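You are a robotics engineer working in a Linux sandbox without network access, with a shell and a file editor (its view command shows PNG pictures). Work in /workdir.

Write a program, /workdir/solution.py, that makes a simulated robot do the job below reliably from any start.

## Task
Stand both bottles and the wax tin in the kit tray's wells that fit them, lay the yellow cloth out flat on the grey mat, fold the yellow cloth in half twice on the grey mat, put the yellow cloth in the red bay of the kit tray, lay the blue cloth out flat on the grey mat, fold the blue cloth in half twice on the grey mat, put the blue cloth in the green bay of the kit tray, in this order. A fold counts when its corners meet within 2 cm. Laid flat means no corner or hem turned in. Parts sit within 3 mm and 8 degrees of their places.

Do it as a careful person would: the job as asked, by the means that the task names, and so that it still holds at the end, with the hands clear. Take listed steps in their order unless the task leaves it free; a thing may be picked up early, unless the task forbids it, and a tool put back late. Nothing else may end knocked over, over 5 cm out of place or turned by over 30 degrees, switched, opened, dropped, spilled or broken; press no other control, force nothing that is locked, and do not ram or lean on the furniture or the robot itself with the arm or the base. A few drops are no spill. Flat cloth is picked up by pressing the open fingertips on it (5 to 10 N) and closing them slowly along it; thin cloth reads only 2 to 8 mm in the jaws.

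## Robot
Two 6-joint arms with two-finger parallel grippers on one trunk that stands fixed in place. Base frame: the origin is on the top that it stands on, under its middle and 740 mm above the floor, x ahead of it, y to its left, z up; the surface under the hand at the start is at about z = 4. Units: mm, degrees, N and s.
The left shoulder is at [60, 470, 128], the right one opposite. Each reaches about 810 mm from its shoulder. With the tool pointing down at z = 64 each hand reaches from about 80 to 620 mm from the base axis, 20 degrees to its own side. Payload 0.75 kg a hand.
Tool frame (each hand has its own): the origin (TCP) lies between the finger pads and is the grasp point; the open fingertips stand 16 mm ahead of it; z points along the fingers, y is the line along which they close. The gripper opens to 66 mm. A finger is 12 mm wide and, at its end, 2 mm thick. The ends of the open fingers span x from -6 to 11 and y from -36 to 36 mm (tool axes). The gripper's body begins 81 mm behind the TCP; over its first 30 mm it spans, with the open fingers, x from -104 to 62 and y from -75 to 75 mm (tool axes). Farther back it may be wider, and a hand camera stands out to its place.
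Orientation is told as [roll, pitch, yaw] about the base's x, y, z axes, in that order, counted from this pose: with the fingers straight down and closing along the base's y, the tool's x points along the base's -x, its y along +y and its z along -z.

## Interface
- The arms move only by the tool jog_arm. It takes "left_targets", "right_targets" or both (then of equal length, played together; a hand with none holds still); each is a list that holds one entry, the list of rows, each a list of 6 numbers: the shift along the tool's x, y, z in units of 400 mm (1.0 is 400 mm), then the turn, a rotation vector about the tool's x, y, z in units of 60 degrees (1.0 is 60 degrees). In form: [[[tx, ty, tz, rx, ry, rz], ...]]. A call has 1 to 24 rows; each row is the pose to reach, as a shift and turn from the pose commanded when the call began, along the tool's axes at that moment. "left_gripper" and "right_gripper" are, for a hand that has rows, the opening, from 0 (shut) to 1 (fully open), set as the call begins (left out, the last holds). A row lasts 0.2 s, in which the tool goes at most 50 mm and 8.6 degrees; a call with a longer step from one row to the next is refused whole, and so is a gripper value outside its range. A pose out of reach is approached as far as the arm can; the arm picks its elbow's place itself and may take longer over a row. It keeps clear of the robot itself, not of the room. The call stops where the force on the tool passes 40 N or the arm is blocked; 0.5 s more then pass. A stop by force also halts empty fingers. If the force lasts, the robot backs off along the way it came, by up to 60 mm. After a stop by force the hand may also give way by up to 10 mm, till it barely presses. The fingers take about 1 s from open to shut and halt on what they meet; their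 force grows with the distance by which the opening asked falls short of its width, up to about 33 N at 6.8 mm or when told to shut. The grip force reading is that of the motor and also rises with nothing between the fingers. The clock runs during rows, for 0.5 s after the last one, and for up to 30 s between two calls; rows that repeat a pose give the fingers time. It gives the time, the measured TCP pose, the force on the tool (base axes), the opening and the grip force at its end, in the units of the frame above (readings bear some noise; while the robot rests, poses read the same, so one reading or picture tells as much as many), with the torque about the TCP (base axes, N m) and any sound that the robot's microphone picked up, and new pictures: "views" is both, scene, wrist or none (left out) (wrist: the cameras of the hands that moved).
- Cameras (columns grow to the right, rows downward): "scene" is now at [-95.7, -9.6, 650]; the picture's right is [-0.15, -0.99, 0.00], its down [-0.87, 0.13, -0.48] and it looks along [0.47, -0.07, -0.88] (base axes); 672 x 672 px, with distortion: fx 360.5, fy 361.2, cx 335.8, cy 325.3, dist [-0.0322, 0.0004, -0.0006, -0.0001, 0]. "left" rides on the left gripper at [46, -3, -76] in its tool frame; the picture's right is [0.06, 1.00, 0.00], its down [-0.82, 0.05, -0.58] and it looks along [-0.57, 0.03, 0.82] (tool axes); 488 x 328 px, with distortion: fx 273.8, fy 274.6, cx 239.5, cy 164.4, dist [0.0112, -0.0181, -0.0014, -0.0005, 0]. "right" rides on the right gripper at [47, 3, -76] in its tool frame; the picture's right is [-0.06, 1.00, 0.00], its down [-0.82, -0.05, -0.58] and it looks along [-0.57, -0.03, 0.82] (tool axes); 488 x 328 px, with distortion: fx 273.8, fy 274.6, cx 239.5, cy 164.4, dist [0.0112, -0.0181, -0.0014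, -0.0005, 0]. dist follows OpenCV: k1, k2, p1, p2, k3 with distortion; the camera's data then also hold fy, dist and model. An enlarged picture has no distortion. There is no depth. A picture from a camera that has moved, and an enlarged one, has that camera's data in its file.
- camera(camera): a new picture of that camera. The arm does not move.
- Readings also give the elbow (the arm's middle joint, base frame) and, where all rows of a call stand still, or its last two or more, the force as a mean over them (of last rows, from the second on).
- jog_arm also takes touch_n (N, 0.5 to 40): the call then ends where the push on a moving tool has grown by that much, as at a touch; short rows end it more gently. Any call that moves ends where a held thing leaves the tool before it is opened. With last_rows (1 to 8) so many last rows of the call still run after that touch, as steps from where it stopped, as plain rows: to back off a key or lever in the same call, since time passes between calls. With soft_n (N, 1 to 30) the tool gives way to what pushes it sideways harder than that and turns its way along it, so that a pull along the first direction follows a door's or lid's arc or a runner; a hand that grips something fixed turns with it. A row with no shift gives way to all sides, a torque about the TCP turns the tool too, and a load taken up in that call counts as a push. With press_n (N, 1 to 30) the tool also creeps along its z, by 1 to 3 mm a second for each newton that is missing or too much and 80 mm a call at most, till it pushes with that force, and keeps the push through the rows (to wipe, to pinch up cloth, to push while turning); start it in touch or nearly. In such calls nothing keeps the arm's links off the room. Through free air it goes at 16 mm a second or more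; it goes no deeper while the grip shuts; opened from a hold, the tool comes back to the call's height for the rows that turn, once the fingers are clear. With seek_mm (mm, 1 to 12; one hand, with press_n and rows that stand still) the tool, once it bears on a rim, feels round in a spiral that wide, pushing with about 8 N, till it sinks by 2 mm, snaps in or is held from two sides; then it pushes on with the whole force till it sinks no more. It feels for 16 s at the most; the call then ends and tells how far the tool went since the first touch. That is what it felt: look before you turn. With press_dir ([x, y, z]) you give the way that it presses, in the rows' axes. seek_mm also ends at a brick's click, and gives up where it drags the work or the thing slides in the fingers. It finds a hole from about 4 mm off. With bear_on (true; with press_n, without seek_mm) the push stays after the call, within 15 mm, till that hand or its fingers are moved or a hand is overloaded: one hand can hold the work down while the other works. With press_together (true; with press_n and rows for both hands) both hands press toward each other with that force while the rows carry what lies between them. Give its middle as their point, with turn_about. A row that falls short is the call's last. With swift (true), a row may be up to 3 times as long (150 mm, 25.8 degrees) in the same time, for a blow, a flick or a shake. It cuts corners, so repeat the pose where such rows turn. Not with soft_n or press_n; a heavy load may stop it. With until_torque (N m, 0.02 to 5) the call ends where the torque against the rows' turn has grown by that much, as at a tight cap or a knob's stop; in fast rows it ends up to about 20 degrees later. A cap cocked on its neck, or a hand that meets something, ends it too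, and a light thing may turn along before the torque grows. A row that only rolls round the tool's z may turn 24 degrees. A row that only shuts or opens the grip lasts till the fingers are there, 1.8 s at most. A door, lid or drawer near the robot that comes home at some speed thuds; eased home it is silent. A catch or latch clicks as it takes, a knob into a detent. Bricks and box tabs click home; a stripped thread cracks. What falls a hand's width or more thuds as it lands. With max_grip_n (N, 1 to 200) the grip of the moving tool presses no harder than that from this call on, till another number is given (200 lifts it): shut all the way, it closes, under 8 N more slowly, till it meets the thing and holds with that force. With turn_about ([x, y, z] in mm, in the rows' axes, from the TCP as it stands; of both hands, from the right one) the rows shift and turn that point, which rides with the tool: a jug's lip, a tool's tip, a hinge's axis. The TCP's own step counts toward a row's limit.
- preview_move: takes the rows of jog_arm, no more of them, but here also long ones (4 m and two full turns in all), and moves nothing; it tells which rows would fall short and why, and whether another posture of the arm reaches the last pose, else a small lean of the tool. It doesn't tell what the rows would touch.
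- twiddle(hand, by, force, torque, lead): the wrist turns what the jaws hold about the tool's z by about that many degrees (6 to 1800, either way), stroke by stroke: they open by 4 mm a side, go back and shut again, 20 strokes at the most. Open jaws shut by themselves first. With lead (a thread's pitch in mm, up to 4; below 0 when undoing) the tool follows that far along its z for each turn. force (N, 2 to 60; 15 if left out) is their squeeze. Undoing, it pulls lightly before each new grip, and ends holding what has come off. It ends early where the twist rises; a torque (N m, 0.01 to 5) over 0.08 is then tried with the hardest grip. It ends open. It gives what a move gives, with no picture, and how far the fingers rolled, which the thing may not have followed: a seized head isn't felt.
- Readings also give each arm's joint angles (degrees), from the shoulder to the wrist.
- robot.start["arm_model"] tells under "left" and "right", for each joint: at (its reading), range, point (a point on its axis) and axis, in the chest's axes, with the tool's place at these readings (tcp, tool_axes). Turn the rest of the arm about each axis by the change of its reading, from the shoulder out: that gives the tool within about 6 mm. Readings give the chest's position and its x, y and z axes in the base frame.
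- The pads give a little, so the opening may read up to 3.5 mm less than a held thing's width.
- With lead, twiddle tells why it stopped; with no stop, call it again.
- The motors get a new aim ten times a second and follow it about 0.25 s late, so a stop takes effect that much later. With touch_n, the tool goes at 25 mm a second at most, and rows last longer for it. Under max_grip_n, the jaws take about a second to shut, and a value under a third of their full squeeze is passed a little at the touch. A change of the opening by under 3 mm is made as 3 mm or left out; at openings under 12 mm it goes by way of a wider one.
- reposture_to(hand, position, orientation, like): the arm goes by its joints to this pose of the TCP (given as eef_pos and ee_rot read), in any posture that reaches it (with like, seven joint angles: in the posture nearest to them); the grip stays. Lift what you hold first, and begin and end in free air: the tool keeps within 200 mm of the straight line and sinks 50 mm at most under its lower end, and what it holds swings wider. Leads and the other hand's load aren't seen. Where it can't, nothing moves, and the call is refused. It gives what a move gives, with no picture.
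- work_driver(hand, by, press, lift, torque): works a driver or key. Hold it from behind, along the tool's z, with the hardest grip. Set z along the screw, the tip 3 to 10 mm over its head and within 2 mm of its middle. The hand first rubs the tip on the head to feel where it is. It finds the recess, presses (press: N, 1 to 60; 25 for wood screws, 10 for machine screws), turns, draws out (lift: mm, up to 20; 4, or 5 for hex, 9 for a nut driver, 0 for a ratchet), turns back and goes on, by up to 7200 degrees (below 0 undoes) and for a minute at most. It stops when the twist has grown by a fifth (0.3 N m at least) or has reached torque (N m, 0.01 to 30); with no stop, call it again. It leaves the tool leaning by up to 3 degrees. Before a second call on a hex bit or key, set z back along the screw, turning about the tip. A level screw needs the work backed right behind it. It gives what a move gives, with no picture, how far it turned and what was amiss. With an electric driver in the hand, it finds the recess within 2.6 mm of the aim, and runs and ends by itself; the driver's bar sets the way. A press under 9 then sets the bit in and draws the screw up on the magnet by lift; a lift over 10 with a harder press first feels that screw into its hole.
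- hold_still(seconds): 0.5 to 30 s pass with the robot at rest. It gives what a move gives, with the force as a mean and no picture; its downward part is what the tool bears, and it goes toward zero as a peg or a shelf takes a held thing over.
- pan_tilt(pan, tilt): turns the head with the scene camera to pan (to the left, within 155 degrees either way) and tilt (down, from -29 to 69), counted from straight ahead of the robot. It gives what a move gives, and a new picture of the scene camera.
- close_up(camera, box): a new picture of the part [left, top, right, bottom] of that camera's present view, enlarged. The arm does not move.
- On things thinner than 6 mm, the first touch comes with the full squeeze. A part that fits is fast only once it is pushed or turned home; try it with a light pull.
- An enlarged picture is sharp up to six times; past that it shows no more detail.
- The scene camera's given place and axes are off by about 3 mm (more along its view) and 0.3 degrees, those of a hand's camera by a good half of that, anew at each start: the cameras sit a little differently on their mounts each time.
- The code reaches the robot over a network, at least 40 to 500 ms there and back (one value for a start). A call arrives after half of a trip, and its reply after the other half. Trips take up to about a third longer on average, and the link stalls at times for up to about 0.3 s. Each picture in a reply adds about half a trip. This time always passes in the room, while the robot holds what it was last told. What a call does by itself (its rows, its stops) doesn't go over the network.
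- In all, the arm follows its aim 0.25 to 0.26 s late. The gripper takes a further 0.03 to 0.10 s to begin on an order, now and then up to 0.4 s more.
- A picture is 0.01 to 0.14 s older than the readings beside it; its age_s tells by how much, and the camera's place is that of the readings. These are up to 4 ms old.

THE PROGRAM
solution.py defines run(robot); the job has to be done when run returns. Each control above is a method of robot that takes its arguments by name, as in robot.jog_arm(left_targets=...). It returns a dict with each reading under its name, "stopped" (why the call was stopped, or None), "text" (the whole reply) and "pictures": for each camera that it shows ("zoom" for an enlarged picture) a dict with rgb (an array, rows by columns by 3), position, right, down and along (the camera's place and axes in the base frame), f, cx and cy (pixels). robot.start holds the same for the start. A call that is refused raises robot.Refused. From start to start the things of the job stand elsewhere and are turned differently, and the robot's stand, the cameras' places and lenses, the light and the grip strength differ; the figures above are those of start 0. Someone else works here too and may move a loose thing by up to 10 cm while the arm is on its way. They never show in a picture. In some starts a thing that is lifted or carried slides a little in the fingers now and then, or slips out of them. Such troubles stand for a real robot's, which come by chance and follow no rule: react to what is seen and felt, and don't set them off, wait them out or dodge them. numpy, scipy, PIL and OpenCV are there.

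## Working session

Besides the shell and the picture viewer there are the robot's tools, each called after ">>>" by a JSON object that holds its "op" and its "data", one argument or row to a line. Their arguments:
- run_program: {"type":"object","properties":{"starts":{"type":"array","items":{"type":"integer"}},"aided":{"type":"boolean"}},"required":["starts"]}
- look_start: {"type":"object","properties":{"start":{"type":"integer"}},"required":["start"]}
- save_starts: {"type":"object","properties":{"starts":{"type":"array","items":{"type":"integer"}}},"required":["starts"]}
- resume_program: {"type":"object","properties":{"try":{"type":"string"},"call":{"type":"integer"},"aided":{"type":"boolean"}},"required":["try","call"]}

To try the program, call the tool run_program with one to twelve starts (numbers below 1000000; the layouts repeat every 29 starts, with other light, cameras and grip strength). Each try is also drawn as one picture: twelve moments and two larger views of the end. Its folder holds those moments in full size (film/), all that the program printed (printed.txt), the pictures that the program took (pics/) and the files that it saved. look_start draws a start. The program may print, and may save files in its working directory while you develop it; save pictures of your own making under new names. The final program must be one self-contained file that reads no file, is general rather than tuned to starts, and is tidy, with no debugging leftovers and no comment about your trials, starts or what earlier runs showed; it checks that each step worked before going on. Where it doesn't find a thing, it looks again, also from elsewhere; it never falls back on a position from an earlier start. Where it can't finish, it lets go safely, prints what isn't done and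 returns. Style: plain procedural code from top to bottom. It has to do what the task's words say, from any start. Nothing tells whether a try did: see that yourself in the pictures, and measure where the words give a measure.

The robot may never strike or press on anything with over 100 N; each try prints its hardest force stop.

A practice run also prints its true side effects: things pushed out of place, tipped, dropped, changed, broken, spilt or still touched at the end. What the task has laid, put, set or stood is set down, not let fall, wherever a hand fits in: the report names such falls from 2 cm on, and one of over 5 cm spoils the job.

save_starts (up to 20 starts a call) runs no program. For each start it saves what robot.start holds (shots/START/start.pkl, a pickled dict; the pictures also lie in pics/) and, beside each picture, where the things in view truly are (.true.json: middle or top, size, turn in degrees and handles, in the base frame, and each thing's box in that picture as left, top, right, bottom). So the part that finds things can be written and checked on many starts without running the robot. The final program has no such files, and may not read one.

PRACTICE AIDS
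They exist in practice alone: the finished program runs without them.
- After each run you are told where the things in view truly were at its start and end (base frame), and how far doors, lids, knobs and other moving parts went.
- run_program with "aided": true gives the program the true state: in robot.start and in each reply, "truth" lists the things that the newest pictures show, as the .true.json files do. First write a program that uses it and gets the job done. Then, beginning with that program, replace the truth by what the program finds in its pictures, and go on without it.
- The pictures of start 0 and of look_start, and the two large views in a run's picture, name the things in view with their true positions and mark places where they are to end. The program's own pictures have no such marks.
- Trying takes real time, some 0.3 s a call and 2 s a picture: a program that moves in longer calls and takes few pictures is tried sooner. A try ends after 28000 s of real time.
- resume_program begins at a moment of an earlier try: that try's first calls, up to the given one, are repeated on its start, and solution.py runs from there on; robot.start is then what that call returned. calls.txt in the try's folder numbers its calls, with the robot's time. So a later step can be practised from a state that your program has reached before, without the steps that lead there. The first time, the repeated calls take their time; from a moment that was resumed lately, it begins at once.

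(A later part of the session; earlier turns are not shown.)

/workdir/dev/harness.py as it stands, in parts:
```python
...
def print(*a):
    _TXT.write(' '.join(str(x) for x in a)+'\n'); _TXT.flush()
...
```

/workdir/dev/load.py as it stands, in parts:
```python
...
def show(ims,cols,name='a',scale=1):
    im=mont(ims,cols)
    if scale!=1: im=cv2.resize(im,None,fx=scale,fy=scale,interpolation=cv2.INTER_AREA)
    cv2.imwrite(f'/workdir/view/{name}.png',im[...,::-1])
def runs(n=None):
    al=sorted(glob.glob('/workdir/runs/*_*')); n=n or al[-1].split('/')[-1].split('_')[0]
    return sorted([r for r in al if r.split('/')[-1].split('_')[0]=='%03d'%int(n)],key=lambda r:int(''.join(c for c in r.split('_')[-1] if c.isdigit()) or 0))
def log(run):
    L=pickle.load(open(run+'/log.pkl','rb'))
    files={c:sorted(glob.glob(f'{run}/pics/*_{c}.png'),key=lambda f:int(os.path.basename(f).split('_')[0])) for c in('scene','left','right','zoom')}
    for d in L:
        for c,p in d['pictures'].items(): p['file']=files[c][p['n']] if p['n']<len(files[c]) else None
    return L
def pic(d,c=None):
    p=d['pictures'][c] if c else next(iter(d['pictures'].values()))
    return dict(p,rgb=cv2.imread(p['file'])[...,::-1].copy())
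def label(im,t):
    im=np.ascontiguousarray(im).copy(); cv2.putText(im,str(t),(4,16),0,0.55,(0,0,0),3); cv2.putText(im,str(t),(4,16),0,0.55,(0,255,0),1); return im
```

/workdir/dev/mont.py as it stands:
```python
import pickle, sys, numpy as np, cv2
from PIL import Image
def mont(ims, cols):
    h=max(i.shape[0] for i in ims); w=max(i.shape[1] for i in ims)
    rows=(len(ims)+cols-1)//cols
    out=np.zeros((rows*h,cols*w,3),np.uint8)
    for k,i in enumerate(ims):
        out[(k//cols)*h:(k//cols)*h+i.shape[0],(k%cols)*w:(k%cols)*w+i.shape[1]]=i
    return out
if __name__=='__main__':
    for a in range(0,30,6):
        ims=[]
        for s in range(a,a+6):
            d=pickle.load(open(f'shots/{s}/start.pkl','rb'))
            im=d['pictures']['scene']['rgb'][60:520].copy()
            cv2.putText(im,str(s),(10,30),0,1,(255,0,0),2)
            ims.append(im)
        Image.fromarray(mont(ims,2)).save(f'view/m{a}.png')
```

```bash
cd /workdir; cat src/p2_sight.py
```

```text
# ---------------------------------------------------------------- cameras

def project(camera, points):
    offset = np.asarray(points, float) - camera["position"]
    depth = np.maximum(offset @ camera["along"], 1.0)
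    x, y = offset @ camera["right"] / depth, offset @ camera["down"] / depth
    if "dist" in camera:
        k1, k2, p1, p2, k3 = camera["dist"]
        r = np.minimum(x * x + y * y, 2.5)
        swell = 1 + r * (k1 + r * (k2 + r * k3))
        x, y = (x * swell + 2 * p1 * x * y + p2 * (r + 2 * x * x),
                y * swell + 2 * p2 * x * y + p1 * (r + 2 * y * y))
    return np.stack([camera["cx"] + camera["f"] * x, camera["cy"] + camera.get("fy", camera["f"]) * y], -1)


def rays(camera, pixels):
    pixels = np.asarray(pixels, float)
    lens = np.array([[camera["f"], 0, camera["cx"]], [0, camera.get("fy", camera["f"]), camera["cy"]], [0, 0, 1]])
    flat = cv2.undistortPoints(pixels.reshape(-1, 1, 2), lens, np.asarray(camera.get("dist", np.zeros(5)), float))
    flat = flat.reshape(pixels.shape)
    return flat[..., :1] * camera["right"] + flat[..., 1:] * camera["down"] + camera["along"]


def on_plane(camera, pixels, z):
    """The points at height z that the pixels show."""
    way = rays(camera, pixels)
    return camera["position"] + way * ((z - camera["position"][2]) / way[..., 2])[..., None]


def sample(image, pixels, method=cv2.INTER_LINEAR):
    pixels = np.clip(pixels, -1e4, 1e4).astype(np.float32)
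    return cv2.remap(image, pixels[..., 0], pixels[..., 1], method)


def grid(low, high, z, step):
    """Points of a level rectangle: rows run along x, columns along y."""
    x, y = np.meshgrid(np.arange(low[0], high[0], step), np.arange(low[1], high[1], step), indexing="ij")
    return np.stack([x, y, np.full(x.shape, float(z))], -1)


def nudged(camera, by):
    """The camera shifted by by[:3] and turned by by[3:]."""
    turn = turn_by(by[3:6])
    return dict(camera, position=camera["position"] + by[:3], **{k: turn @ camera[k] for k in ("right", "down", "along")})


def scene_picture():
    return nudged(state["robot"].camera(camera="scene")["pictures"]["scene"], state["scene error"])


def scene_zoom(points, margin=12):
    """An enlarged scene picture that shows all these points."""
    pixels = project(state["scene"], points).reshape(-1, 2)
    size = min(max(np.ptp(pixels, axis=0).max() + 2 * margin, 112), 660)
    corner = np.clip((pixels.min(0) + pixels.max(0) - size) / 2, 0, 671 - size)
    box = [int(v) for v in np.r_[corner, corner + size]]
    return nudged(state["robot"].close_up(camera="scene", box=box)["pictures"]["zoom"], state["scene error"])


def hand_view(hand, picture):
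    """A hand camera's picture, with the joint readings and the camera's nominal place in the tool."""
    place, axes = read_tool(hand)
    mount = dict(picture, position=axes.T @ (picture["position"] - place),
                 **{k: axes.T @ picture[k] for k in ("right", "down", "along")})
    return {"hand": hand, "joints": read_joints(hand), "mount": mount}


def view_camera(view, errors=None):
    """The true camera of a hand view."""
    errors = state["arm"][view["hand"]]["errors"] if errors is None else errors
    place, axes = true_tool(view["hand"], view["joints"], errors)
    mount = nudged(view["mount"], errors[11:17])
    return dict(mount, position=place + axes @ mount["position"],
                **{k: axes @ mount[k] for k in ("right", "down", "along")})


def finger_mask(view):
    """The pixels of a hand view that its open fingers may hide."""
    mount = view["mount"]
    mask = np.zeros(mount["rgb"].shape[:2], np.uint8)
    for side in (-1, 1):
        outline = [[11, 29, 21], [-10, 29, 21], [-24, 33, -40], [-40, 33, -62], [-30, 90, -70], [15, 75, -22]]
        cv2.fillPoly(mask, [project(mount, np.array(outline) * [1, side, 1]).astype(np.int32)], 1)
    return mask


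# ---------------------------------------------------------------- colours

GREY, WOOD, RED, GREEN = 1, 2, 3, 4


def balanced(camera):
    """The picture without its colour cast, and its hue (degrees), saturation and value."""
    image = cv2.GaussianBlur(camera["rgb"].astype(np.float32), (0, 0), 0.6) + 1
    some = image[::4, ::4].reshape(-1, 3)
    top = some.max(1)
    greys = some[(top - some.min(1) < 0.25 * top) & (top > 45) & (top < 245)]
    if len(greys) > 100:
        cast = np.median(greys / greys.mean(1, keepdims=True), 0) / [0.99, 0.99, 1.02]
        image = image / cast.astype(np.float32)
    return image, *cv2.split(cv2.cvtColor(image / 255, cv2.COLOR_RGB2HSV))


def materials(camera):
    image, hue, saturation, value = balanced(camera)
    labels = np.zeros(hue.shape, np.uint8)
    labels[saturation < 0.28] = GREY
    labels[(hue > 15) & (hue < 40) & (saturation > 0.3) & (value > 0.2)] = WOOD
    labels[((hue > 330) | (hue < 5)) & (saturation > 0.3) & (value > 0.15)] = RED
    labels[(hue > 110) & (hue < 175) & (saturation > 0.2) & (value > 0.15)] = GREEN
    return image, labels


def biggest(mask):
    count, labels, stats, _ = cv2.connectedComponentsWithStats(mask.astype(np.uint8))
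    return labels == 1 + stats[1:, cv2.CC_STAT_AREA].argmax() if count > 1 else np.zeros(mask.shape, bool)


def opened(mask, size):
    disc = cv2.getStructuringElement(cv2.MORPH_ELLIPSE, (size, size))
    return cv2.morphologyEx(mask.astype(np.uint8), cv2.MORPH_OPEN, disc) > 0


# ---------------------------------------------------------------- the mat and the tray as landmarks

MAT_SIZE, MAT_TOP = 330.0, 4.0
TRAY_SIZE, TRAY_TOP, TRAY_FLOOR = (360.0, 256.0), 23.0, 5.0
BAY_SIZE = (171.0, 177.0)
BAYS = {RED: (-88.5, 33.5), GREEN: (88.5, 33.5)}
EDGE_CONTRAST = {GREY: (0.33, 0.33, 0.33), WOOD: (1, 0, -1), RED: (0, 1, -0.6), GREEN: (1, -0.8, 0)}


def box_edges(middle, size, top, foot, material, hollow=False):
    """Points round a box or a recess. Each is x, y, the way out of the solid, top, foot and material."""
    corners = np.array([[1, 1], [-1, 1], [-1, -1], [1, -1], [1, 1]]) * np.array(size) / 2 + middle
    points = []
    for a, b in zip(corners[:-1], corners[1:]):
        along, margin = unit(b - a), 18 if hollow else 8
        out = np.array([along[1], -along[0]]) * (-1 if hollow else 1)
        for p in np.linspace(a + margin * along, b - margin * along, int(distance(a, b) / 9)):
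            points.append([*p, *out, top, foot, material])
    return np.array(points)


MAT_EDGES = box_edges((0, 0), (MAT_SIZE, MAT_SIZE), MAT_TOP, MAT_TOP - 1, GREY)
TRAY_EDGES = np.vstack([box_edges((0, 0), TRAY_SIZE, TRAY_TOP, 0, WOOD)]
                       + [box_edges(BAYS[felt], BAY_SIZE, TRAY_TOP, TRAY_FLOOR, felt, True) for felt in BAYS])


def placed(points, spot):
    """Points given in the frame of a thing that lies at spot (x, y, turn)."""
    return np.asarray(points, float) @ turn_z(spot[2])[:2, :2].T + spot[:2]


def landmarks(mat, tray):
    return np.vstack([np.c_[placed(edges[:, :2], spot), placed(edges[:, 2:4], [0, 0, spot[2]]), edges[:, 4:]]
                      for edges, spot in ((MAT_EDGES, mat), (TRAY_EDGES, tray))])


def outline_points(edges, camera):
    """Where the colour changes at each edge point: at the foot if the wall faces the camera, else at the top."""
    facing = ((camera["position"][:2] - edges[:, :2]) * edges[:, 2:4]).sum(1) > 0
    return np.c_[edges[:, :2], np.where(facing, edges[:, 5], edges[:, 4])]


def find_edges(camera, image, labels, edges, width, hidden=None):
    """Look for each edge point within width pixels. Returns those found, their pixels and their normals."""
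    points = outline_points(edges, camera)
    out = np.c_[edges[:, 2:4], np.zeros(len(edges))]
    pixels = project(camera, points)
    along = project(camera, points + np.cross(out, [0, 0, 1])) - pixels
    normals = np.c_[along[:, 1], -along[:, 0]] / (np.linalg.norm(along, axis=1)[:, None] + 1e-9)
    normals *= np.sign((normals * (project(camera, points + out) - pixels)).sum(1))[:, None]
    steps = np.arange(-width - 3, width + 3.01, 0.5)
    probes = pixels[:, None] + steps[None, :, None] * normals[:, None]
    visible = np.ones(labels.shape, np.uint8) if hidden is None else 1 - hidden
    seen = sample(cv2.erode(visible, np.ones((3, 3)), borderValue=0), probes, cv2.INTER_NEAREST) > 0
    colours, kinds = sample(image, probes), sample(labels, probes, cv2.INTER_NEAREST)
    material = edges[:, 6].astype(int)[:, None]
    level = (colours * np.array([EDGE_CONTRAST[m] for m in material[:, 0]])[:, None]).sum(2)
    drop = level[:, 5:-7] - level[:, 7:-5]
    inner, outer = kinds[:, 1:-11], kinds[:, 11:-1]
    fits = np.select([material == GREY, material == WOOD],
                     [(inner == GREY) & (outer == GREY) & (level[:, 1:-11] > 1.3 * level[:, 11:-1]),
                      (inner == WOOD) & (outer <= GREY)], (inner == WOOD) & (outer == material))
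    score = np.where(fits & seen[:, :-12] & seen[:, 12:], drop, 0)
    row, best = np.arange(len(edges)), score.argmax(1).clip(1, score.shape[1] - 2)
    before, peak, after = drop[row, best - 1], drop[row, best], drop[row, best + 1]
    offset = steps[6:-6][best] + 0.25 * (before - after) / np.minimum(before - 2 * peak + after, -1e-6)
    sight = points - camera["position"]
    found = ((score[row, best] > 4) & (peak >= before) & (peak >= after)
             & (sight @ camera["along"] > 0.55 * np.linalg.norm(sight, axis=1)))
    return found, (pixels + normals * offset[:, None])[found], normals[found]


def fit_landmarks(pictures, model, guess, spread, widths):
    """Fit the numbers that model turns into (cameras, edges) so that the edges match the pictures.

    pictures holds (image, labels, hidden) for each camera, spread how far each number may be from its guess.
    Returns the numbers and the count of edge points that agree with them.
    """
    numbers, spread = np.r_[guess, 0.0], np.r_[spread, 0.3]
    for width in widths:
        cameras, edges = model(numbers)
        matches = [find_edges(camera, image, labels, edges, width, hidden)
                   for camera, (image, labels, hidden) in zip(cameras, pictures)]
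        scale = max(0.4, width / 8)

        def misfit(x):
            cameras, edges = model(x)
            miss = np.concatenate([((project(camera, outline_points(edges[found], camera)) - pixels) * normals).sum(1)
                                   for camera, (found, pixels, normals) in zip(cameras, matches)]) + x[-1]
            return np.r_[np.sign(miss) * np.sqrt(np.log1p((miss / scale) ** 2)) / 3, (x - np.r_[guess, 0]) / spread]

        fit = least_squares(misfit, numbers, x_scale=spread, max_nfev=12)
        numbers = fit.x
    return numbers[:-1], int((np.abs(fit.fun[:-len(numbers)]) < 0.4).sum())


def rough_landmarks(camera):
    """Places of the mat and the tray from their colours alone, or None."""
    image, labels = materials(camera)
    points = grid((40, -700), (720, 450), MAT_TOP, 2.0)
    pixels = project(camera, points)
    kinds, light = sample(labels, pixels, cv2.INTER_NEAREST), sample(image, pixels).mean(2)
    bays = [points[biggest(opened(kinds == felt, 5))][:, :2] for felt in (RED, GREEN)]
    table = np.median(light[kinds == GREY])
    bright = biggest(opened((kinds == GREY) & (light > 1.45 * table), 15))
    if min(len(bays[0]), len(bays[1])) < 2500 or bright.sum() < 12000:
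        return None
    middle, _, turn = cv2.minAreaRect(points[bright][:, :2].astype(np.float32))
    red, green = bays[0].mean(0), bays[1].mean(0)
    tray_turn = heading(green - red)
    tray = placed([0, -BAYS[RED][1]], np.r_[(red + green) / 2, tray_turn])
    return np.r_[middle, wrap(turn, 90)], np.r_[tray, tray_turn]


def square_of(spot, size, z):
    corners = placed(np.array([[1, 1], [-1, 1], [-1, -1], [1, -1]]) * np.array(size) / 2, spot)
    return np.c_[corners, np.full(4, z)]


def survey():
    """Aim the head, find the mat and the tray, and level the scene camera on them."""
    state["scene error"] = np.zeros(6)
    for pan, tilt in ((-8, 50), (-20, 56), (5, 45)):
        state["reply"] = state["robot"].pan_tilt(pan=pan, tilt=tilt)
        state["scene"] = state["reply"]["pictures"]["scene"]
        rough = rough_landmarks(state["scene"])
        if rough is None:
            continue
        cameras = [scene_zoom(square_of(rough[0], (MAT_SIZE, MAT_SIZE), 0)), scene_zoom(square_of(rough[1], TRAY_SIZE, 0))]
        numbers, agreeing = fit_landmarks(
            [(*materials(camera), None) for camera in cameras],
            lambda x: ([nudged(camera, x[:6]) for camera in cameras], landmarks(x[6:9], x[9:12])),
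            np.r_[np.zeros(6), rough[0], rough[1]], [2, 2, 4, 0.3, 0.3, 0.2, 30, 30, 10, 30, 30, 10], (40, 16, 6, 3))
        if agreeing > 200:
            state["scene error"], state["mat"], state["tray"] = numbers[:6], numbers[6:9], numbers[9:12]
            state["scene"] = nudged(state["scene"], numbers[:6])
            return
    raise GiveUp("the mat and the kit tray were not found")


# ---------------------------------------------------------------- calibration of the hands

ERROR_SPREAD = np.r_[1.0, 1.0, 1.5, 4.0, 3.0, 3.0, 7.0, 7.0, 3.0, 0.2, 0.2, 2.0, 2.0, 2.0, 0.2, 0.2, 0.2]


def gazing(hand, target, yaw, slant, far, roll=0.0):
    """A pose whose camera faces yaw and sees target from far away, slant degrees from straight down."""
    lean = (slant - 35) * toward(yaw) + roll * toward(yaw + 90)
    p = pose((0, 0), 0, yaw, lean)
    mount = state["mount"][hand]
    axes = axes_of(p)
    look = unit(mount["along"] - 0.15 * mount["down"])
    p[:3] = np.asarray(target, float) - far * axes @ look - axes @ mount["position"]
    return facing(hand, p)


def calibration_poses(hand):
    """Views of the mat and the tray from all sides that the hand can reach."""
    mat, tray = np.r_[state["mat"][:2], 0], np.r_[state["tray"][:2], 0]
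    if hand == "left":
        wishes = [(mat, 40, 10, 400), (mat + [60, 40, 0], 0, 35, 380), (mat, -50, 30, 420),
                  (mat + [0, -130, 0], -90, 45, 370), (mat + [-90, -60, 0], -130, 20, 340), (mat + [-40, 40, 0], -175, 8, 380)]
    else:
        wishes = [(tray + [0, -40, 0], -50, 15, 300), (tray + [70, -30, 0], 0, 35, 270), (tray + [-50, -30, 0], 60, 20, 280),
                  (mat + [60, -100, 0], 45, 40, 360), (mat + [-40, -80, 0], 100, 25, 370), (tray + [-20, 40, 0], 160, 10, 330)]
    poses = []
    for target, yaw, slant, far in wishes:
        options = [gazing(hand, target, yaw, slant + more, far - less, roll)
                   for less in (0, 40, 80) for more in (0, 10, -10, 20)
                   for roll in (0, 12 * np.sin(np.radians(outward(hand, target) - yaw)),
                                28 * np.sin(np.radians(outward(hand, target) - yaw)))]
        poses += [p for p in options if p[2] > 165 and reachable(hand, p, 20)][:1]
    return poses


def calibrate_hand(hand):
    """Find how the hand truly lies against its readings, from what its camera sees of the mat and the tray."""
    edges, views = landmarks(state["mat"], state["tray"]), []
    for attempt in range(2):
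        for p in calibration_poses(hand):
            travel({hand: shifted(p, [0, 0, 10 * attempt])}, {hand: FULL_GAP})
            stay([hand], 1, views="wrist")
            views.append(hand_view(hand, state["reply"]["pictures"][hand]))
        errors, agreeing = fit_landmarks(
            [(*materials(view["mount"]), finger_mask(view)) for view in views],
            lambda x: ([view_camera(view, x) for view in views], edges), np.zeros(17), ERROR_SPREAD, (40, 20, 8, 4, 3))
        if agreeing > 60 * len(views):
            state["arm"][hand]["errors"] = errors
            resync(hand)
            park(hand)
            return
    raise GiveUp(f"the {hand} hand could not be calibrated")
```

```bash
cd /workdir; cat src/p4_cloth.py src/p5_hold.py dev/e5.py dev/harness.py dev/load.py dev/build.sh
```

```text
# ---------------------------------------------------------------- seeing cloth

def cloth_mask(camera, colour):
    _, hue, saturation, value = balanced(camera)
    if colour == "yellow":
        mask = (hue > 36) & (hue < 66) & (saturation > 0.3) & (value > 0.15)
    else:
        mask = (hue > 195) & (hue < 240) & (saturation > 0.3) & (value > 0.12)
    return biggest(opened(mask, 3))


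# ---------------------------------------------------------------- holding cloth

def tip_pose(point, yaw, lean=(0.0, 0.0)):
    """The pose whose fingertips are at point."""
    p = pose(point, point[2], yaw, lean)
    return shifted(p, -TIP * axes_of(p)[:, 2])


def tip_of(p):
    return p[:3] + TIP * axes_of(p)[:, 2]


def holding_pose(hand, point, yaw, least=0):
    """Fingertips at point, leaning away from the shoulder no more than the reach asks."""
    for lean in range(least, 76, 3):
        p = tip_pose(point, yaw, lean * toward(outward(hand, point)))
        if reachable(hand, p, 14):
            return p
    return p


def pinch_pose(hand, point, closing, yaw_wanted=None):
    """Both fingertips level at point, closing along the heading given; None if that is out of reach."""
    out = outward(hand, point)
    near = out if yaw_wanted is None else yaw_wanted
    yaw = near + wrap(closing + 90 - near, 180)
    way = toward(yaw) * np.sign(toward(yaw) @ toward(out))
    for lean in range(0, 41, 4):
        p = tip_pose(point + np.array([0, 0, 6 * np.sin(np.radians(lean))]), yaw, lean * way)
        if reachable(hand, p, 14) and reachable(hand, shifted(p, [0, 0, 70]), 4):
            return p
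    return None


def surface(place):
    """Height of the top under a place: the mat or the table."""
    mat = state["mat"]
    local = turn_z(-mat[2])[:2, :2] @ (np.asarray(place)[:2] - mat[:2])
    return MAT_TOP if np.abs(local).max() < MAT_SIZE / 2 else 0.0


def press(hand, rows, gaps=None, force=5, **options):
    downward = (axes_of(state["aim"][hand]).T @ [0, 0, -1]).round(4).tolist()
    stay([hand], rows, gaps, press_n=force, press_dir=downward, **options)


def pinch(hand, p, width):
    """Press the open fingertips on the cloth at p and close them along it. True if cloth is in the jaws."""
    above = shifted(p, [0, 0, 70])
    travel({hand: above}, {hand: width})
    resync(hand)
    move({hand: shifted(p, [0, 0, 14])}, pace=25)
    resync(hand)
    move({hand: shifted(p, [0, 0, -2])}, pace=8)
    press(hand, 4, views="wrist")
    press(hand, 2, {hand: 0}, views="wrist")
    return gap(hand) > 0.25
def setup(robot):
    wake(robot); park(*HANDS); survey()
    for h in HANDS[::-1]: calibrate_hand(h)
    state['shift']=np.r_[state['mat'][:2]-truth('grey mat')['top'][:2],0]
def look(colour,pts):
    cam=scene_zoom(pts); tell(colour+' cloth'); return cam
def true_corner(cam,colour,i):
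    c=np.array(truth(colour+' cloth')['own_corners'][i])+state['shift']
    P=grid(c[:2]-25,c[:2]+25,c[2],1.0); m=(sample(cloth_mask(cam,colour).astype(np.uint8),project(cam,P))>0)&(np.linalg.norm(P-c,axis=2)<25)
    return c,(unit(P[m].mean(0)[:2]-c[:2]) if m.any() else np.array([1.,0])),m.sum()/1963
def corner_pinch(h,c,d,kind):
    inset,width,angs=[(18,44,(0,)),(28,44,(90,)),(20,44,(45,-45))][kind]
    for a in angs+(0,45,-45,90,22,-22,67,-67):
        xy=c[:2]+inset*d; p=pinch_pose(h,np.r_[xy,surface(xy)],heading(d)+a)
        if p is not None:
            ok=pinch(h,p,width); print('   PINCH',h,kind,a,ok,gap(h)); return ok,wrap(heading(d)-p[3])
    print('   no reach'); return False,0
def run(robot):
    setup(robot)
    k=int(abs(robot.start['left_eef_pos'][1])*10+abs(robot.start['right_eef_pos'][1])*10)
    colour=('yellow','blue')[k%2]; kind=(k//2)%2; print('   CASE',colour,kind)
    t=truth(colour+' cloth'); cam=look(colour,square_of(np.r_[t['centre'][:2],0],(300,300),0))
    C=[true_corner(cam,colour,i) for i in range(4)]
    i=min(range(4),key=lambda i:abs(C[i][2]-.25)+C[i][0][2]/100+(distance(C[i][0],[60,470])>600))
    ok,rel=corner_pinch('left',*C[i][:2],kind)
    if not ok: return
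    h='left'; a=state['aim'][h]
    yaw=facing(h,pose((300,100),0,-150-rel))[3]; yaw=np.clip(yaw,-57-100,-57+100)
    move({h:[at_height(a,120),holding_pose(h,[*(a[:2]*.7+[60,30]),330],(a[3]+yaw)/2),holding_pose(h,[190,-30,420],yaw)]},pace=30)
    look(colour,[[190,-230,0],[190,170,0],[190,-30,430]])
    move({h:[holding_pose(h,[215,-20,340],yaw),holding_pose(h,[420,110,90],yaw),holding_pose(h,[490,160,50],yaw)]},pace=25)
    cam=look(colour,square_of([330,40,0],(400,360),0))
    C=[true_corner(cam,colour,j) for j in range(4)]
    j=min(((i+1)%4,(i+3)%4),key=lambda i:abs(C[i][2]-.25)+C[i][0][2]/100); print('   second',j,C[j])
    ok,rel2=corner_pinch('right',*C[j][:2],kind)
    if not ok: return
    m=state['mat']; half=(300-2*(16,24)[kind])/2
    yl=np.clip(facing('left',pose((350,130),0,-135-rel))[3],-50-110,-50+110); yr=np.clip(facing('right',pose((350,-130),0,135-rel2))[3],50-110,50+110)
    def both(x,z,w=half): return {'left':holding_pose('left',[x,m[1]+w,z],yl),'right':holding_pose('right',[x,m[1]-w,z],yr)}
    def route(*a): return {h:[b[h] for b in a] for h in HANDS}
    move({h:at_height(state['aim'][h],100) for h in HANDS},pace=25)
    move(route(both(m[0]-50,230,half-25),both(m[0]-170,330)),pace=25)
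    look(colour,[[m[0]-170,-200,0],[m[0]-170,200,0],[m[0]-170,-200,340],[m[0]-170,200,340]])
    move(route(both(m[0]-160,280),both(m[0]-100,215),both(m[0]+70,50),both(m[0]+half,12)),pace=20)
    look(colour,square_of(m,(400,400),0))
    stay(HANDS,4,{h:30 for h in HANDS})
    move({h:shifted(state['aim'][h],[0,0,70]) for h in HANDS},pace=20); park(*HANDS)
    look(colour,square_of(m,(400,400),0))


# ======== dev harness
import pickle as _pk, time as _tm, builtins as _bi, traceback as _tb, sys as _sys
np.set_printoptions(linewidth=200,suppress=True,precision=1)
_LOG=[]; _TXT=open('log.txt','w'); _PICS={}
def print(*a):
    _TXT.write(' '.join(str(x) for x in a)+'\n'); _TXT.flush()
def truth(name):
    for d in _LOG[::-1]:
        for t in d.get('truth') or []:
            if t['name']==name: return t
def _keep(r,what,args):
    d={k:v for k,v in r.items() if k not in('pictures','text')}
    d['pictures']={}
    for c,p in (r.get('pictures') or {}).items():
        d['pictures'][c]={k:v for k,v in p.items() if k!='rgb'}; d['pictures'][c]['n']=_PICS.get(c,0); _PICS[c]=_PICS.get(c,0)+1
    d['what']=what; d['args']=args; d['wall']=_tm.time()
    d['stack']=[f.name for f in _tb.extract_stack() if f.filename.endswith('solution.py')][2:-2]
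    d['state']=_pk.dumps({k:v for k,v in state.items() if k not in('robot','reply','scene','mount')})
    _LOG.append(d); return d
class _Spy:
    def __init__(s,r): s.r=r; s.start=r.start; s.Refused=r.Refused; _keep(r.start,'start',{})
    def __getattr__(s,name):
        def call(**kw):
            t=_tm.time(); r=getattr(s.r,name)(**kw); d=_keep(r,name,kw)
            line=f"#{len(_LOG)-1} {'>'.join(x for x in d['stack'][-5:] if x not in('follow',))} {name if name!='jog_arm' else ''} t={r.get('time')} w={_tm.time()-t:.0f}"
            line+=''.join(f" {c}:{p['n']}" for c,p in d['pictures'].items())
            if name=='jog_arm':
                old=state['reply']; state['reply']=r
                for h in HANDS:
                    if h+'_targets' in kw: line+=f" |{h[0]} n{len(kw[h+'_targets'][0])} {where(h)} F{r[h+'_ft_force']} g{r[h+'_finger_gap']}/{r[h+'_gripper_force']}"
                state['reply']=old
                if r['stopped']: line+=' STOP '+r['stopped'][:90]
            print(line)
            return r
        return call
def tell(*names):
    for n in names:
        t=truth(n)
        if t: print('   TRUTH',n,t.get('own_corners',t.get('centre')),t.get('lies_open'),t.get('top_z',t.get('tilt')))
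_inner=run
def run(robot):
    try: _inner(_Spy(robot))
    except Exception:
        print(_tb.format_exc()); _bi.print(_tb.format_exc()[-300:])
    finally: _pk.dump(_LOG,open('log.pkl','wb'))
import pickle,glob,os,sys,numpy as np,cv2
np.set_printoptions(linewidth=200,suppress=True,precision=2)
def src(*names):
    return ''.join(open(f).read() for f in sorted(glob.glob('/workdir/src/p*.py')) if not names or os.path.basename(f)[:2] in names)
from mont import mont
def show(ims,cols,name='a',scale=1):
    im=mont(ims,cols)
    if scale!=1: im=cv2.resize(im,None,fx=scale,fy=scale,interpolation=cv2.INTER_AREA)
    cv2.imwrite(f'/workdir/view/{name}.png',im[...,::-1])
def runs(n=None):
    al=sorted(glob.glob('/workdir/runs/*_*')); n=n or al[-1].split('/')[-1].split('_')[0]
    return sorted([r for r in al if r.split('/')[-1].split('_')[0]=='%03d'%int(n)],key=lambda r:int(''.join(c for c in r.split('_')[-1] if c.isdigit()) or 0))
def log(run):
    L=pickle.load(open(run+'/log.pkl','rb'))
    files={c:sorted(glob.glob(f'{run}/pics/*_{c}.png'),key=lambda f:int(os.path.basename(f).split('_')[0])) for c in('scene','left','right','zoom')}
    for d in L:
        for c,p in d['pictures'].items(): p['file']=files[c][p['n']] if p['n']<len(files[c]) else None
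    return L
def pic(d,c=None):
    p=d['pictures'][c] if c else next(iter(d['pictures'].values()))
    return dict(p,rgb=cv2.imread(p['file'])[...,::-1].copy())
def label(im,t):
    im=np.ascontiguousarray(im).copy(); cv2.putText(im,str(t),(4,16),0,0.55,(0,0,0),3); cv2.putText(im,str(t),(4,16),0,0.55,(0,255,0),1); return im
#!/bin/bash
# build.sh [experiment]  -> solution.py with harness
cd /workdir
if [ -n "$1" ]; then cat $(ls src/p*.py | grep -v p9_) "$@" dev/harness.py > solution.py; else cat src/p*.py dev/harness.py > solution.py; fi
python3 -m py_compile solution.py && rm -rf __pycache__; date
```

>>> {"op": "run_program", "data": {
  "starts": [1,8],
  "aided": true
}}

```text
start 1: the program ran to its end; ended at 115 s after 58 calls; force stops 1, the hardest at 40 N; side effects: none; picture: runs/010_start1/film.png
truly, at the start (base frame, mm): white polish bottle middle [180.0, -535.0, 55.0], turned 179.0 degrees; lemon oil bottle middle [386.0, -569.0, 43.0], turned -100.0 degrees; wax tin middle [266.0, -517.0, 17.0], turned 173.0 degrees; yellow cloth middle [287.0, 342.0, 17.0], its own corners [[278.0, 355.0, 1.0], [223.0, 269.0, 18.0], [318.0, 224.0, 1.0], [360.0, 449.0, 5.0]], 41% lying open; grey mat top [395.0, -10.0, 4.0], turned -90.0 degrees; red bay of the kit tray top [317.0, -297.0, 5.0], turned -90.0 degrees; blue cloth middle [554.0, 245.0, 14.0], its own corners [[470.0, 299.0, 1.0], [526.0, 255.0, 1.0], [649.0, 195.0, 1.0], [645.0, 319.0, 1.0]], 30% lying open; green bay of the kit tray top [494.0, -297.0, 5.0], turned -90.0 degrees; kit tray middle [405.0, -330.0, 12.0], turned -90.0 degrees
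truly, at the end (base frame, mm): white polish bottle middle [180.0, -535.0, 55.0], turned 179.0 degrees; lemon oil bottle middle [386.0, -569.0, 43.0], turned -100.0 degrees; wax tin middle [266.0, -517.0, 17.0], turned 173.0 degrees; yellow cloth middle [211.0, -16.0, 16.0], its own corners [[221.0, -146.0, 10.0], [169.0, 85.0, 1.0], [159.0, 107.0, 1.0], [216.0, -124.0, 19.0]], 26% lying open; grey mat top [395.0, -10.0, 4.0], turned -90.0 degrees; red bay of the kit tray top [317.0, -297.0, 5.0], turned -90.0 degrees; blue cloth middle [554.0, 245.0, 14.0], its own corners [[470.0, 299.0, 1.0], [526.0, 255.0, 1.0], [649.0, 195.0, 1.0], [645.0, 319.0, 1.0]], 30% lying open; green bay of the kit tray top [494.0, -297.0, 5.0], turned -90.0 degrees; kit tray middle [405.0, -330.0, 12.0], turned -90.0 degrees

start 8: the program ran to its end; ended at 128 s after 57 calls; force stops 2, the hardest at 40 N; side effects: none; picture: runs/010_start8/film.png
truly, at the start (base frame, mm): white polish bottle middle [208.0, -515.0, 55.0], turned -150.0 degrees; lemon oil bottle middle [462.0, -502.0, 43.0], turned -141.0 degrees; wax tin middle [396.0, -630.0, 17.0], turned 77.0 degrees; yellow cloth middle [284.0, 319.0, 15.0], its own corners [[275.0, 334.0, 1.0], [227.0, 229.0, 1.0], [318.0, 206.0, 1.0], [369.0, 426.0, 5.0]], 43% lying open; grey mat top [395.0, -10.0, 4.0], turned -90.0 degrees; red bay of the kit tray top [316.0, -297.0, 5.0], turned -90.0 degrees; blue cloth middle [571.0, 243.0, 14.0], its own corners [[478.0, 259.0, 1.0], [556.0, 231.0, 1.0], [678.0, 226.0, 1.0], [621.0, 344.0, 1.0]], 31% lying open; green bay of the kit tray top [493.0, -297.0, 5.0], turned -90.0 degrees; kit tray middle [405.0, -330.0, 12.0], turned -90.0 degrees
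truly, at the end (base frame, mm): white polish bottle middle [208.0, -515.0, 55.0], turned -150.0 degrees; lemon oil bottle middle [462.0, -502.0, 43.0], turned -141.0 degrees; wax tin middle [396.0, -630.0, 17.0], turned 77.0 degrees; yellow cloth middle [284.0, 319.0, 15.0], its own corners [[275.0, 334.0, 1.0], [227.0, 229.0, 1.0], [318.0, 206.0, 1.0], [369.0, 426.0, 5.0]], 43% lying open; grey mat top [395.0, -10.0, 4.0], turned -90.0 degrees; red bay of the kit tray top [316.0, -297.0, 5.0], turned -90.0 degrees; blue cloth middle [206.0, -73.0, 14.0], its own corners [[121.0, 51.0, 6.0], [184.0, -134.0, 5.0], [274.0, -154.0, 5.0], [227.0, -3.0, 10.0]], 33% lying open; green bay of the kit tray top [493.0, -297.0, 5.0], turned -90.0 degrees; kit tray middle [405.0, -330.0, 12.0], turned -90.0 degrees
```

```bash
cd /workdir; for s in 1 8; do tail -n 32 runs/010_start$s/log.txt | cut -c1-330; echo; done
```

```text
#35 corner_pinch>pinch>move  t=67.0 w=1 |l n3 [321.3 257.8  29.  -94.6  -0.    0.2] F[-0.9, 1.0, 2.7] g43.9/0.1
#36 corner_pinch>pinch>move  t=67.9 w=1 |l n2 [322.6 257.1  17.1 -94.2   0.1   0.1] F[0.8, 0.7, 14.1] g44.2/0.9
#37 corner_pinch>pinch>press>stay  t=69.3 w=2 left:7 |l n4 [322.4 257.3  17.2 -94.2   0.    0.2] F[-0.4, -1.0, 6.5] g44.2/0.3
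#38 corner_pinch>pinch>press>stay  t=75.1 w=15 left:8 |l n2 [322.5 256.4  17.1 -94.    0.2  -0.1] F[1.2, -1.5, 7.6] g2.4/3.9
   PINCH left 1 90 True 2.4
#39 move  t=80.7 w=21 |l n24 [203.7  20.1 409.3  19.3   8.3 -32.4] F[-3.7, 11.9, -10.5] g2.0/32.1
#40 move  t=81.7 w=2 |l n2 [186.5 -18.3 421.1  29.6   9.9 -39.2] F[-3.5, 10.5, -11.6] g2.0/33.5
#41 look>scene_zoom close_up t=None w=1 zoom:3
   TRUTH yellow cloth [[158.0, -141.0, 131.0], [129.0, -2.0, 215.0], [204.0, -7.0, 415.0], [83.0, -65.0, 225.0]] 0.15 421.0
#42 move  t=86.8 w=10 |l n22 [485.7 165.2  58.6  30.2  -1.2   0.8] F[-12.0, 8.0, 0.2] g2.0/33.3
#43 look>scene_zoom close_up t=None w=1 zoom:4
   TRUTH yellow cloth [[266.0, -47.0, 16.0], [350.0, 101.0, 5.0], [505.0, 175.0, 61.0], [304.0, 69.0, 15.0]] 0.3 61.0
   second 3 (array([305.2,  75. ,  15. ]), array([ 1. , -0.1]), np.float64(0.23739174732552215))
#44 corner_pinch>pinch>travel  t=91.5 w=8 |r n19 [324.5  69.   92.4  -7.3  20.4  -3.2] F[-7.9, -21.1, -3.8] g43.9/0.1
#45 corner_pinch>pinch>move  t=92.7 w=2 |r n3 [330.1  74.1  41.5  -8.5  20.5  -2.4] F[1.1, 3.6, 3.9] g43.9/0.0
#46 corner_pinch>pinch>move  t=93.9 w=3 |r n3 [328.6  72.7  24.9  -8.3  20.   -2.4] F[3.5, 10.9, 12.6] g44.5/2.3
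#47 corner_pinch>pinch>press>stay  t=95.2 w=3 right:7 |r n4 [328.5  72.5  25.   -8.2  19.9  -2.5] F[-1.4, -3.8, 5.8] g44.2/0.7
#48 corner_pinch>pinch>press>stay  t=97.6 w=6 right:8 |r n2 [331.6  70.5  24.7  -8.7  20.1  -2.6] F[5.7, 16.6, 10.9] g2.4/33.4
   PINCH right 1 90 True 2.4
#49 move  t=99.0 w=3 |l n4 [485.9 163.   77.5  30.   -1.8   1.4] F[-0.1, -1.8, -5.6] g2.0/33.1 |r n4 [329.7  69.2  92.7  -8.7  19.5  -3.2] F[-8.1, -20.3, -3.7] g2.4/32.9
#50 move  t=104.4 w=15 |l n24 [323.5  88.5 244.3  43.3  -0.7   0.4] F[9.2, -20.1, 4.6] g2.0/33.0 |r n24 [326.5 -96.1 246.  135.7  -1.4  -0.1] F[10.6, 19.9, 5.1] g2.4/33.6
#51 move  t=106.2 w=6 |l n6 [213.1  97.1 324.4  42.4  -1.3   0. ] F[2.5, -32.2, -2.9] g2.0/33.4 |r n6 [ 214.5 -105.   326.7  137.1   -1.9    0.2] F[2.3, 31.8, -4.6] g2.7/33.3
#52 look>scene_zoom close_up t=None w=1 zoom:5
   TRUTH yellow cloth [[237.0, -139.0, 148.0], [170.0, 82.0, 134.0], [221.0, 115.0, 311.0], [227.0, -118.0, 333.0]] 0.17 334.0
#53 move  t=107.2 w=2 |l n24 [207.4  93.4 323.3  41.7  -1.2  -1.2] F[-4.4, 3.8, -8.6] g2.0/33.1 |r n24 [ 208.7 -100.9  324.8  137.8   -1.7    1.3] F[-3.7, -3.0, -9.4] g2.4/33.3 STOP stopped in row 2 (left hand): the force on the tool passed its limit at 40 N (the readings
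#54 look>scene_zoom close_up t=None w=1 zoom:6
   TRUTH yellow cloth [[227.0, -142.0, 147.0], [163.0, 76.0, 131.0], [216.0, 111.0, 310.0], [221.0, -114.0, 331.0]] 0.17 332.0
#55 stay  t=109.1 w=4 |l n4 [211.7  97.4 323.8  42.4  -1.1  -0.5] F[-3.8, 7.1, -6.7] g29.9/0.1 |r n4 [ 214.3 -106.3  326.2  137.1   -1.9    0.3] F[-2.4, -6.2, -4.3] g30.3/0.0
#56 move  t=110.3 w=1 |l n4 [212.4  98.2 368.9  42.3  -1.   -0.5] F[-5.5, 13.7, -13.1] g29.9/0.0 |r n4 [ 214.6 -106.4  371.4  137.1   -1.7    0.5] F[-4.8, -14.0, -14.1] g30.3/0.0
#57 park>travel  t=115.3 w=3 |l n20 [236.4 440.2 253.2  -8.3  -0.5  -0. ] F[6.0, -1.7, 5.0] g29.9/0.0 |r n20 [ 240.7 -444.1  250.4    9.2   -0.7    0.2] F[5.2, 0.7, 6.4] g30.3/0.0
#58 look>scene_zoom close_up t=None w=1 zoom:7
   TRUTH yellow cloth [[221.0, -146.0, 10.0], [169.0, 85.0, 1.0], [159.0, 107.0, 1.0], [216.0, -124.0, 19.0]] 0.26 44.0

#34 corner_pinch>pinch>move  t=69.8 w=1 |l n3 [495.6 268.3  32.2 -64.8   0.9  -0.5] F[1.5, 0.1, 2.7] g44.1/0.0
#35 corner_pinch>pinch>move  t=71.2 w=4 |l n3 [493.8 268.4  17.5 -64.5   0.4  -0.3] F[-2.4, 1.6, 9.2] g43.8/0.0
#36 corner_pinch>pinch>press>stay  t=72.7 w=4 left:7 |l n4 [493.9 268.3  17.4 -64.5   0.4  -0.3] F[-5.6, 2.1, 6.5] g43.8/0.0
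#37 corner_pinch>pinch>press>stay  t=78.6 w=18 left:8 |l n2 [494.5 269.   17.6 -64.6   0.5  -0. ] F[-1.0, 0.9, 8.8] g4.5/5.4
   PINCH left 0 0 True 4.5
#38 move  t=84.2 w=17 |l n24 [203.4  -0.2 415.4  38.1   9.  -36.2] F[-3.9, 11.5, -10.4] g2.1/33.7
#39 move  t=85.1 w=2 |l n1 [185.6 -20.8 422.   42.4   9.5 -39.3] F[-3.6, 11.6, -9.5] g2.1/32.8
#40 look>scene_zoom close_up t=None w=1 zoom:3
   TRUTH blue cloth [[191.0, -28.0, 417.0], [154.0, -12.0, 206.0], [162.0, -101.0, 134.0], [130.0, -13.0, 246.0]] 0.11 427.0
#41 move  t=90.5 w=12 |l n22 [482.5 162.8  58.5  42.9  -1.3   1. ] F[-11.6, 7.4, 0.0] g2.1/33.2
#42 look>scene_zoom close_up t=None w=2 zoom:4
   TRUTH blue cloth [[486.0, 161.0, 51.0], [334.0, 103.0, 6.0], [286.0, 4.0, 15.0], [362.0, 146.0, 5.0]] 0.34 67.0
   second 3 (array([359.2, 148.2,   5. ]), array([ 0.8, -0.6]), np.float64(0.6800815078960775))
#43 corner_pinch>pinch>travel  t=95.9 w=10 |r n20 [369.7 129.8  95.1  51.5  20.6  24.4] F[-7.7, -17.0, -1.2] g44.1/0.1
#44 corner_pinch>pinch>move  t=97.2 w=3 |r n3 [369.4 131.6  39.   50.6  20.7  25.4] F[0.4, 1.3, 4.8] g44.1/0.1
#45 corner_pinch>pinch>move  t=98.5 w=3 |r n3 [369.2 131.9  24.9  50.4  20.7  25.7] F[-1.5, -6.3, 8.1] g44.1/0.0
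#46 corner_pinch>pinch>press>stay  t=100.0 w=4 right:7 |r n4 [369.1 131.8  24.8  50.3  20.7  25.6] F[-1.1, -2.2, 8.8] g44.1/0.1
#47 corner_pinch>pinch>press>stay  t=106.0 w=16 right:8 |r n2 [364.7 135.3  25.5  50.7  20.5  25.8] F[-1.4, -1.4, 7.9] g3.8/3.6
   PINCH right 0 0 True 3.8
#48 move  t=107.3 w=5 |l n3 [484.8 159.4  82.3  42.8  -1.7   1.2] F[-4.4, 2.5, -4.5] g2.1/33.3 |r n3 [366.8 128.   63.9  50.9  19.1  22.7] F[2.5, 4.5, -5.4] g2.1/32.9
#49 move  t=112.9 w=23 |l n24 [ 394.3  126.1  191.6 -101.4   -1.5    1.2] F[15.0, -8.3, 0.1] g2.1/33.2 |r n24 [329.7 -38.5 191.1 136.9   3.5   5.3] F[-2.1, 9.9, -0.9] g2.4/32.9
#50 move  t=117.0 w=12 |l n15 [ 197.4   87.1  322.6 -164.    -1.8   -1. ] F[-4.0, -0.3, -8.3] g2.1/33.2 |r n15 [ 202.1 -105.4  323.7  163.8   -1.5    1.4] F[-2.9, 3.8, -5.2] g3.1/32.9 STOP stopped in row 15 (left hand): the force on the tool passed its limit at 40 N (the reading
#51 look>scene_zoom close_up t=None w=2 zoom:5
   TRUTH blue cloth [[202.0, 85.0, 316.0], [217.0, -109.0, 223.0], [260.0, -125.0, 192.0], [207.0, -1.0, 176.0]] 0.17 326.0
#52 move  t=118.7 w=5 |l n24 [ 200.    87.2  296.1 -164.2   -1.8   -1.9] F[-4.7, 1.5, -7.9] g2.1/33.0 |r n24 [ 203.5 -104.5  297.4  163.1   -1.6    2.2] F[-3.7, -0.8, -6.7] g2.8/33.2 STOP stopped in row 4 (left hand): the force on the tool passed its limit at 40 N (the readings
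#53 look>scene_zoom close_up t=None w=2 zoom:6
   TRUTH blue cloth [[204.0, 84.0, 289.0], [213.0, -107.0, 197.0], [262.0, -135.0, 166.0], [216.0, 0.0, 148.0]] 0.16 300.0
#54 stay  t=120.8 w=5 |l n4 [ 207.3   92.7  295.9 -163.2   -1.8   -0.9] F[-1.4, 6.6, -4.7] g30.1/0.1 |r n4 [ 209.5 -111.   297.4  162.2   -1.7    1.2] F[-3.9, -7.6, -6.5] g29.7/0.0
#55 move  t=122.3 w=1 |l n4 [ 207.4   92.7  356.3 -163.4   -1.7   -0.9] F[-5.3, 12.7, -11.9] g30.1/0.1 |r n4 [ 210.8 -110.6  362.1  162.5   -1.4    1.2] F[-4.2, -11.8, -10.5] g29.7/0.1
#56 park>travel  t=128.0 w=3 |l n24 [241.7 446.5 266.6  -9.1  -0.4   0.2] F[5.6, -0.5, 5.8] g30.1/0.1 |r n24 [ 242.7 -448.4  270.5    8.9   -0.4   -0.2] F[6.0, 0.9, 4.6] g29.7/0.0
#57 look>scene_zoom close_up t=None w=1 zoom:7
   TRUTH blue cloth [[121.0, 51.0, 6.0], [184.0, -134.0, 5.0], [274.0, -154.0, 5.0], [227.0, -3.0, 10.0]] 0.33 40.0
```

View /workdir/runs/010_start1/film.png

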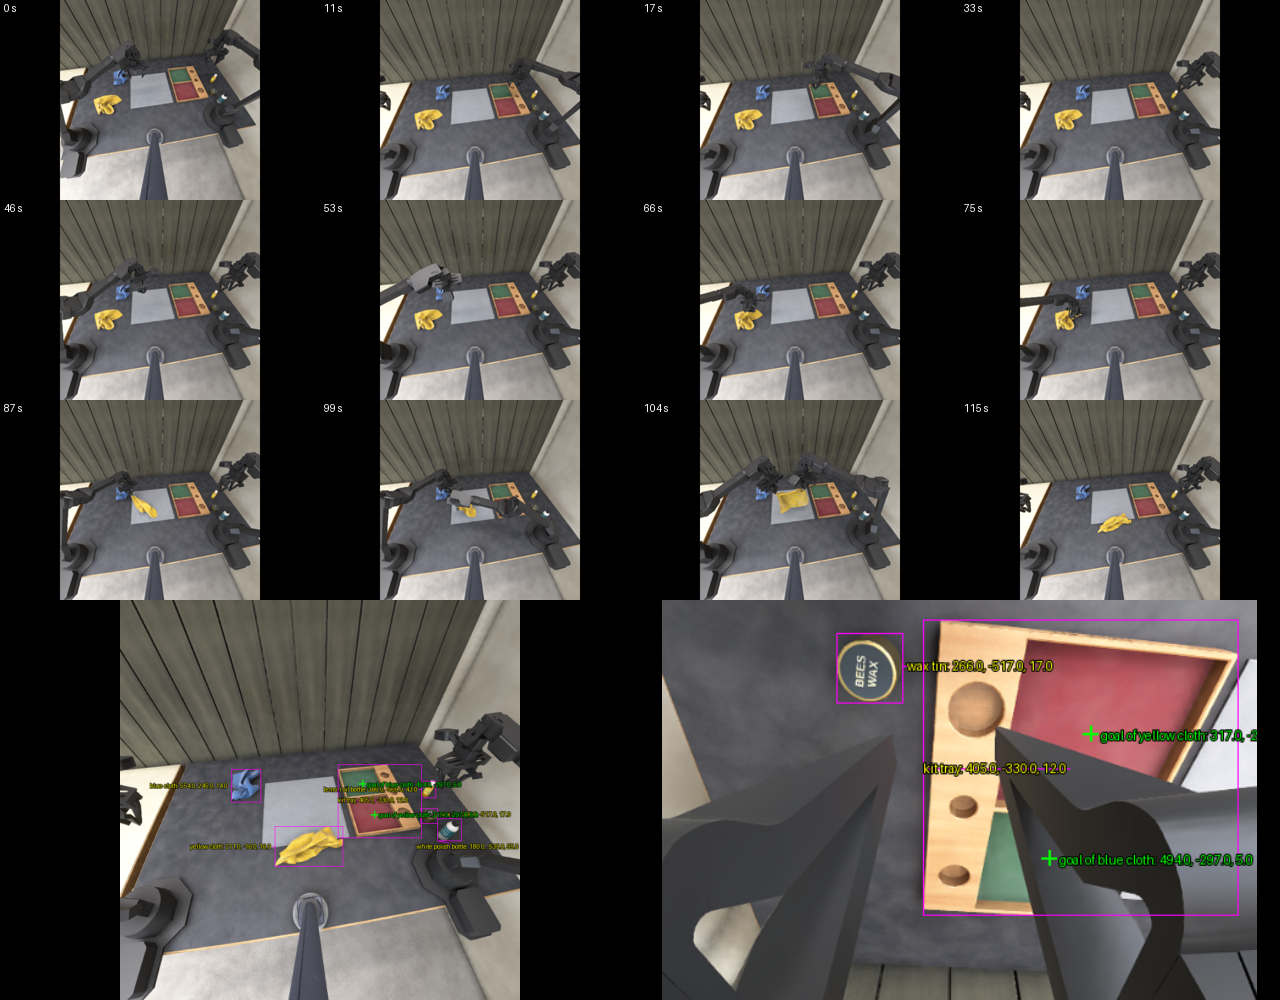

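```bash
cd /workdir; cat > dev/z.py <<'E'
import sys; sys.path.insert(0,'/workdir/dev')
from load import *
# z.py run cam first cols scale [starts...]
n,cam,first,cols,scale=sys.argv[1],sys.argv[2],sys.argv[3],int(sys.argv[4]),float(sys.argv[5]); starts=sys.argv[6:]
a,b=(first.split(':')+[''])[:2]; a=int(a); b=int(b) if b else None
ims=[]
for r in runs(n):
    if starts and r.split('start')[-1] not in starts: continue
    L=log(r); 
    items=[(i,d,c) for i,d in enumerate(L) for c in d['pictures'] if c in cam.split(',')]
    for i,d,c in items[a:b]:
        im=pic(d,c)['rgb']; im=cv2.resize(im,None,fx=scale,fy=scale,interpolation=cv2.INTER_AREA)
        ims.append(label(im,f"s{r.split('start')[-1]} #{i} {(d['stack'] or [''])[min(1,len(d['stack'])-1)][:12]}"))
show(ims,cols); print(len(ims),ims[0].shape)
E
python3 dev/z.py 10 zoom 2:6 4 0.6
```

```text
8 (403, 403, 3)
```

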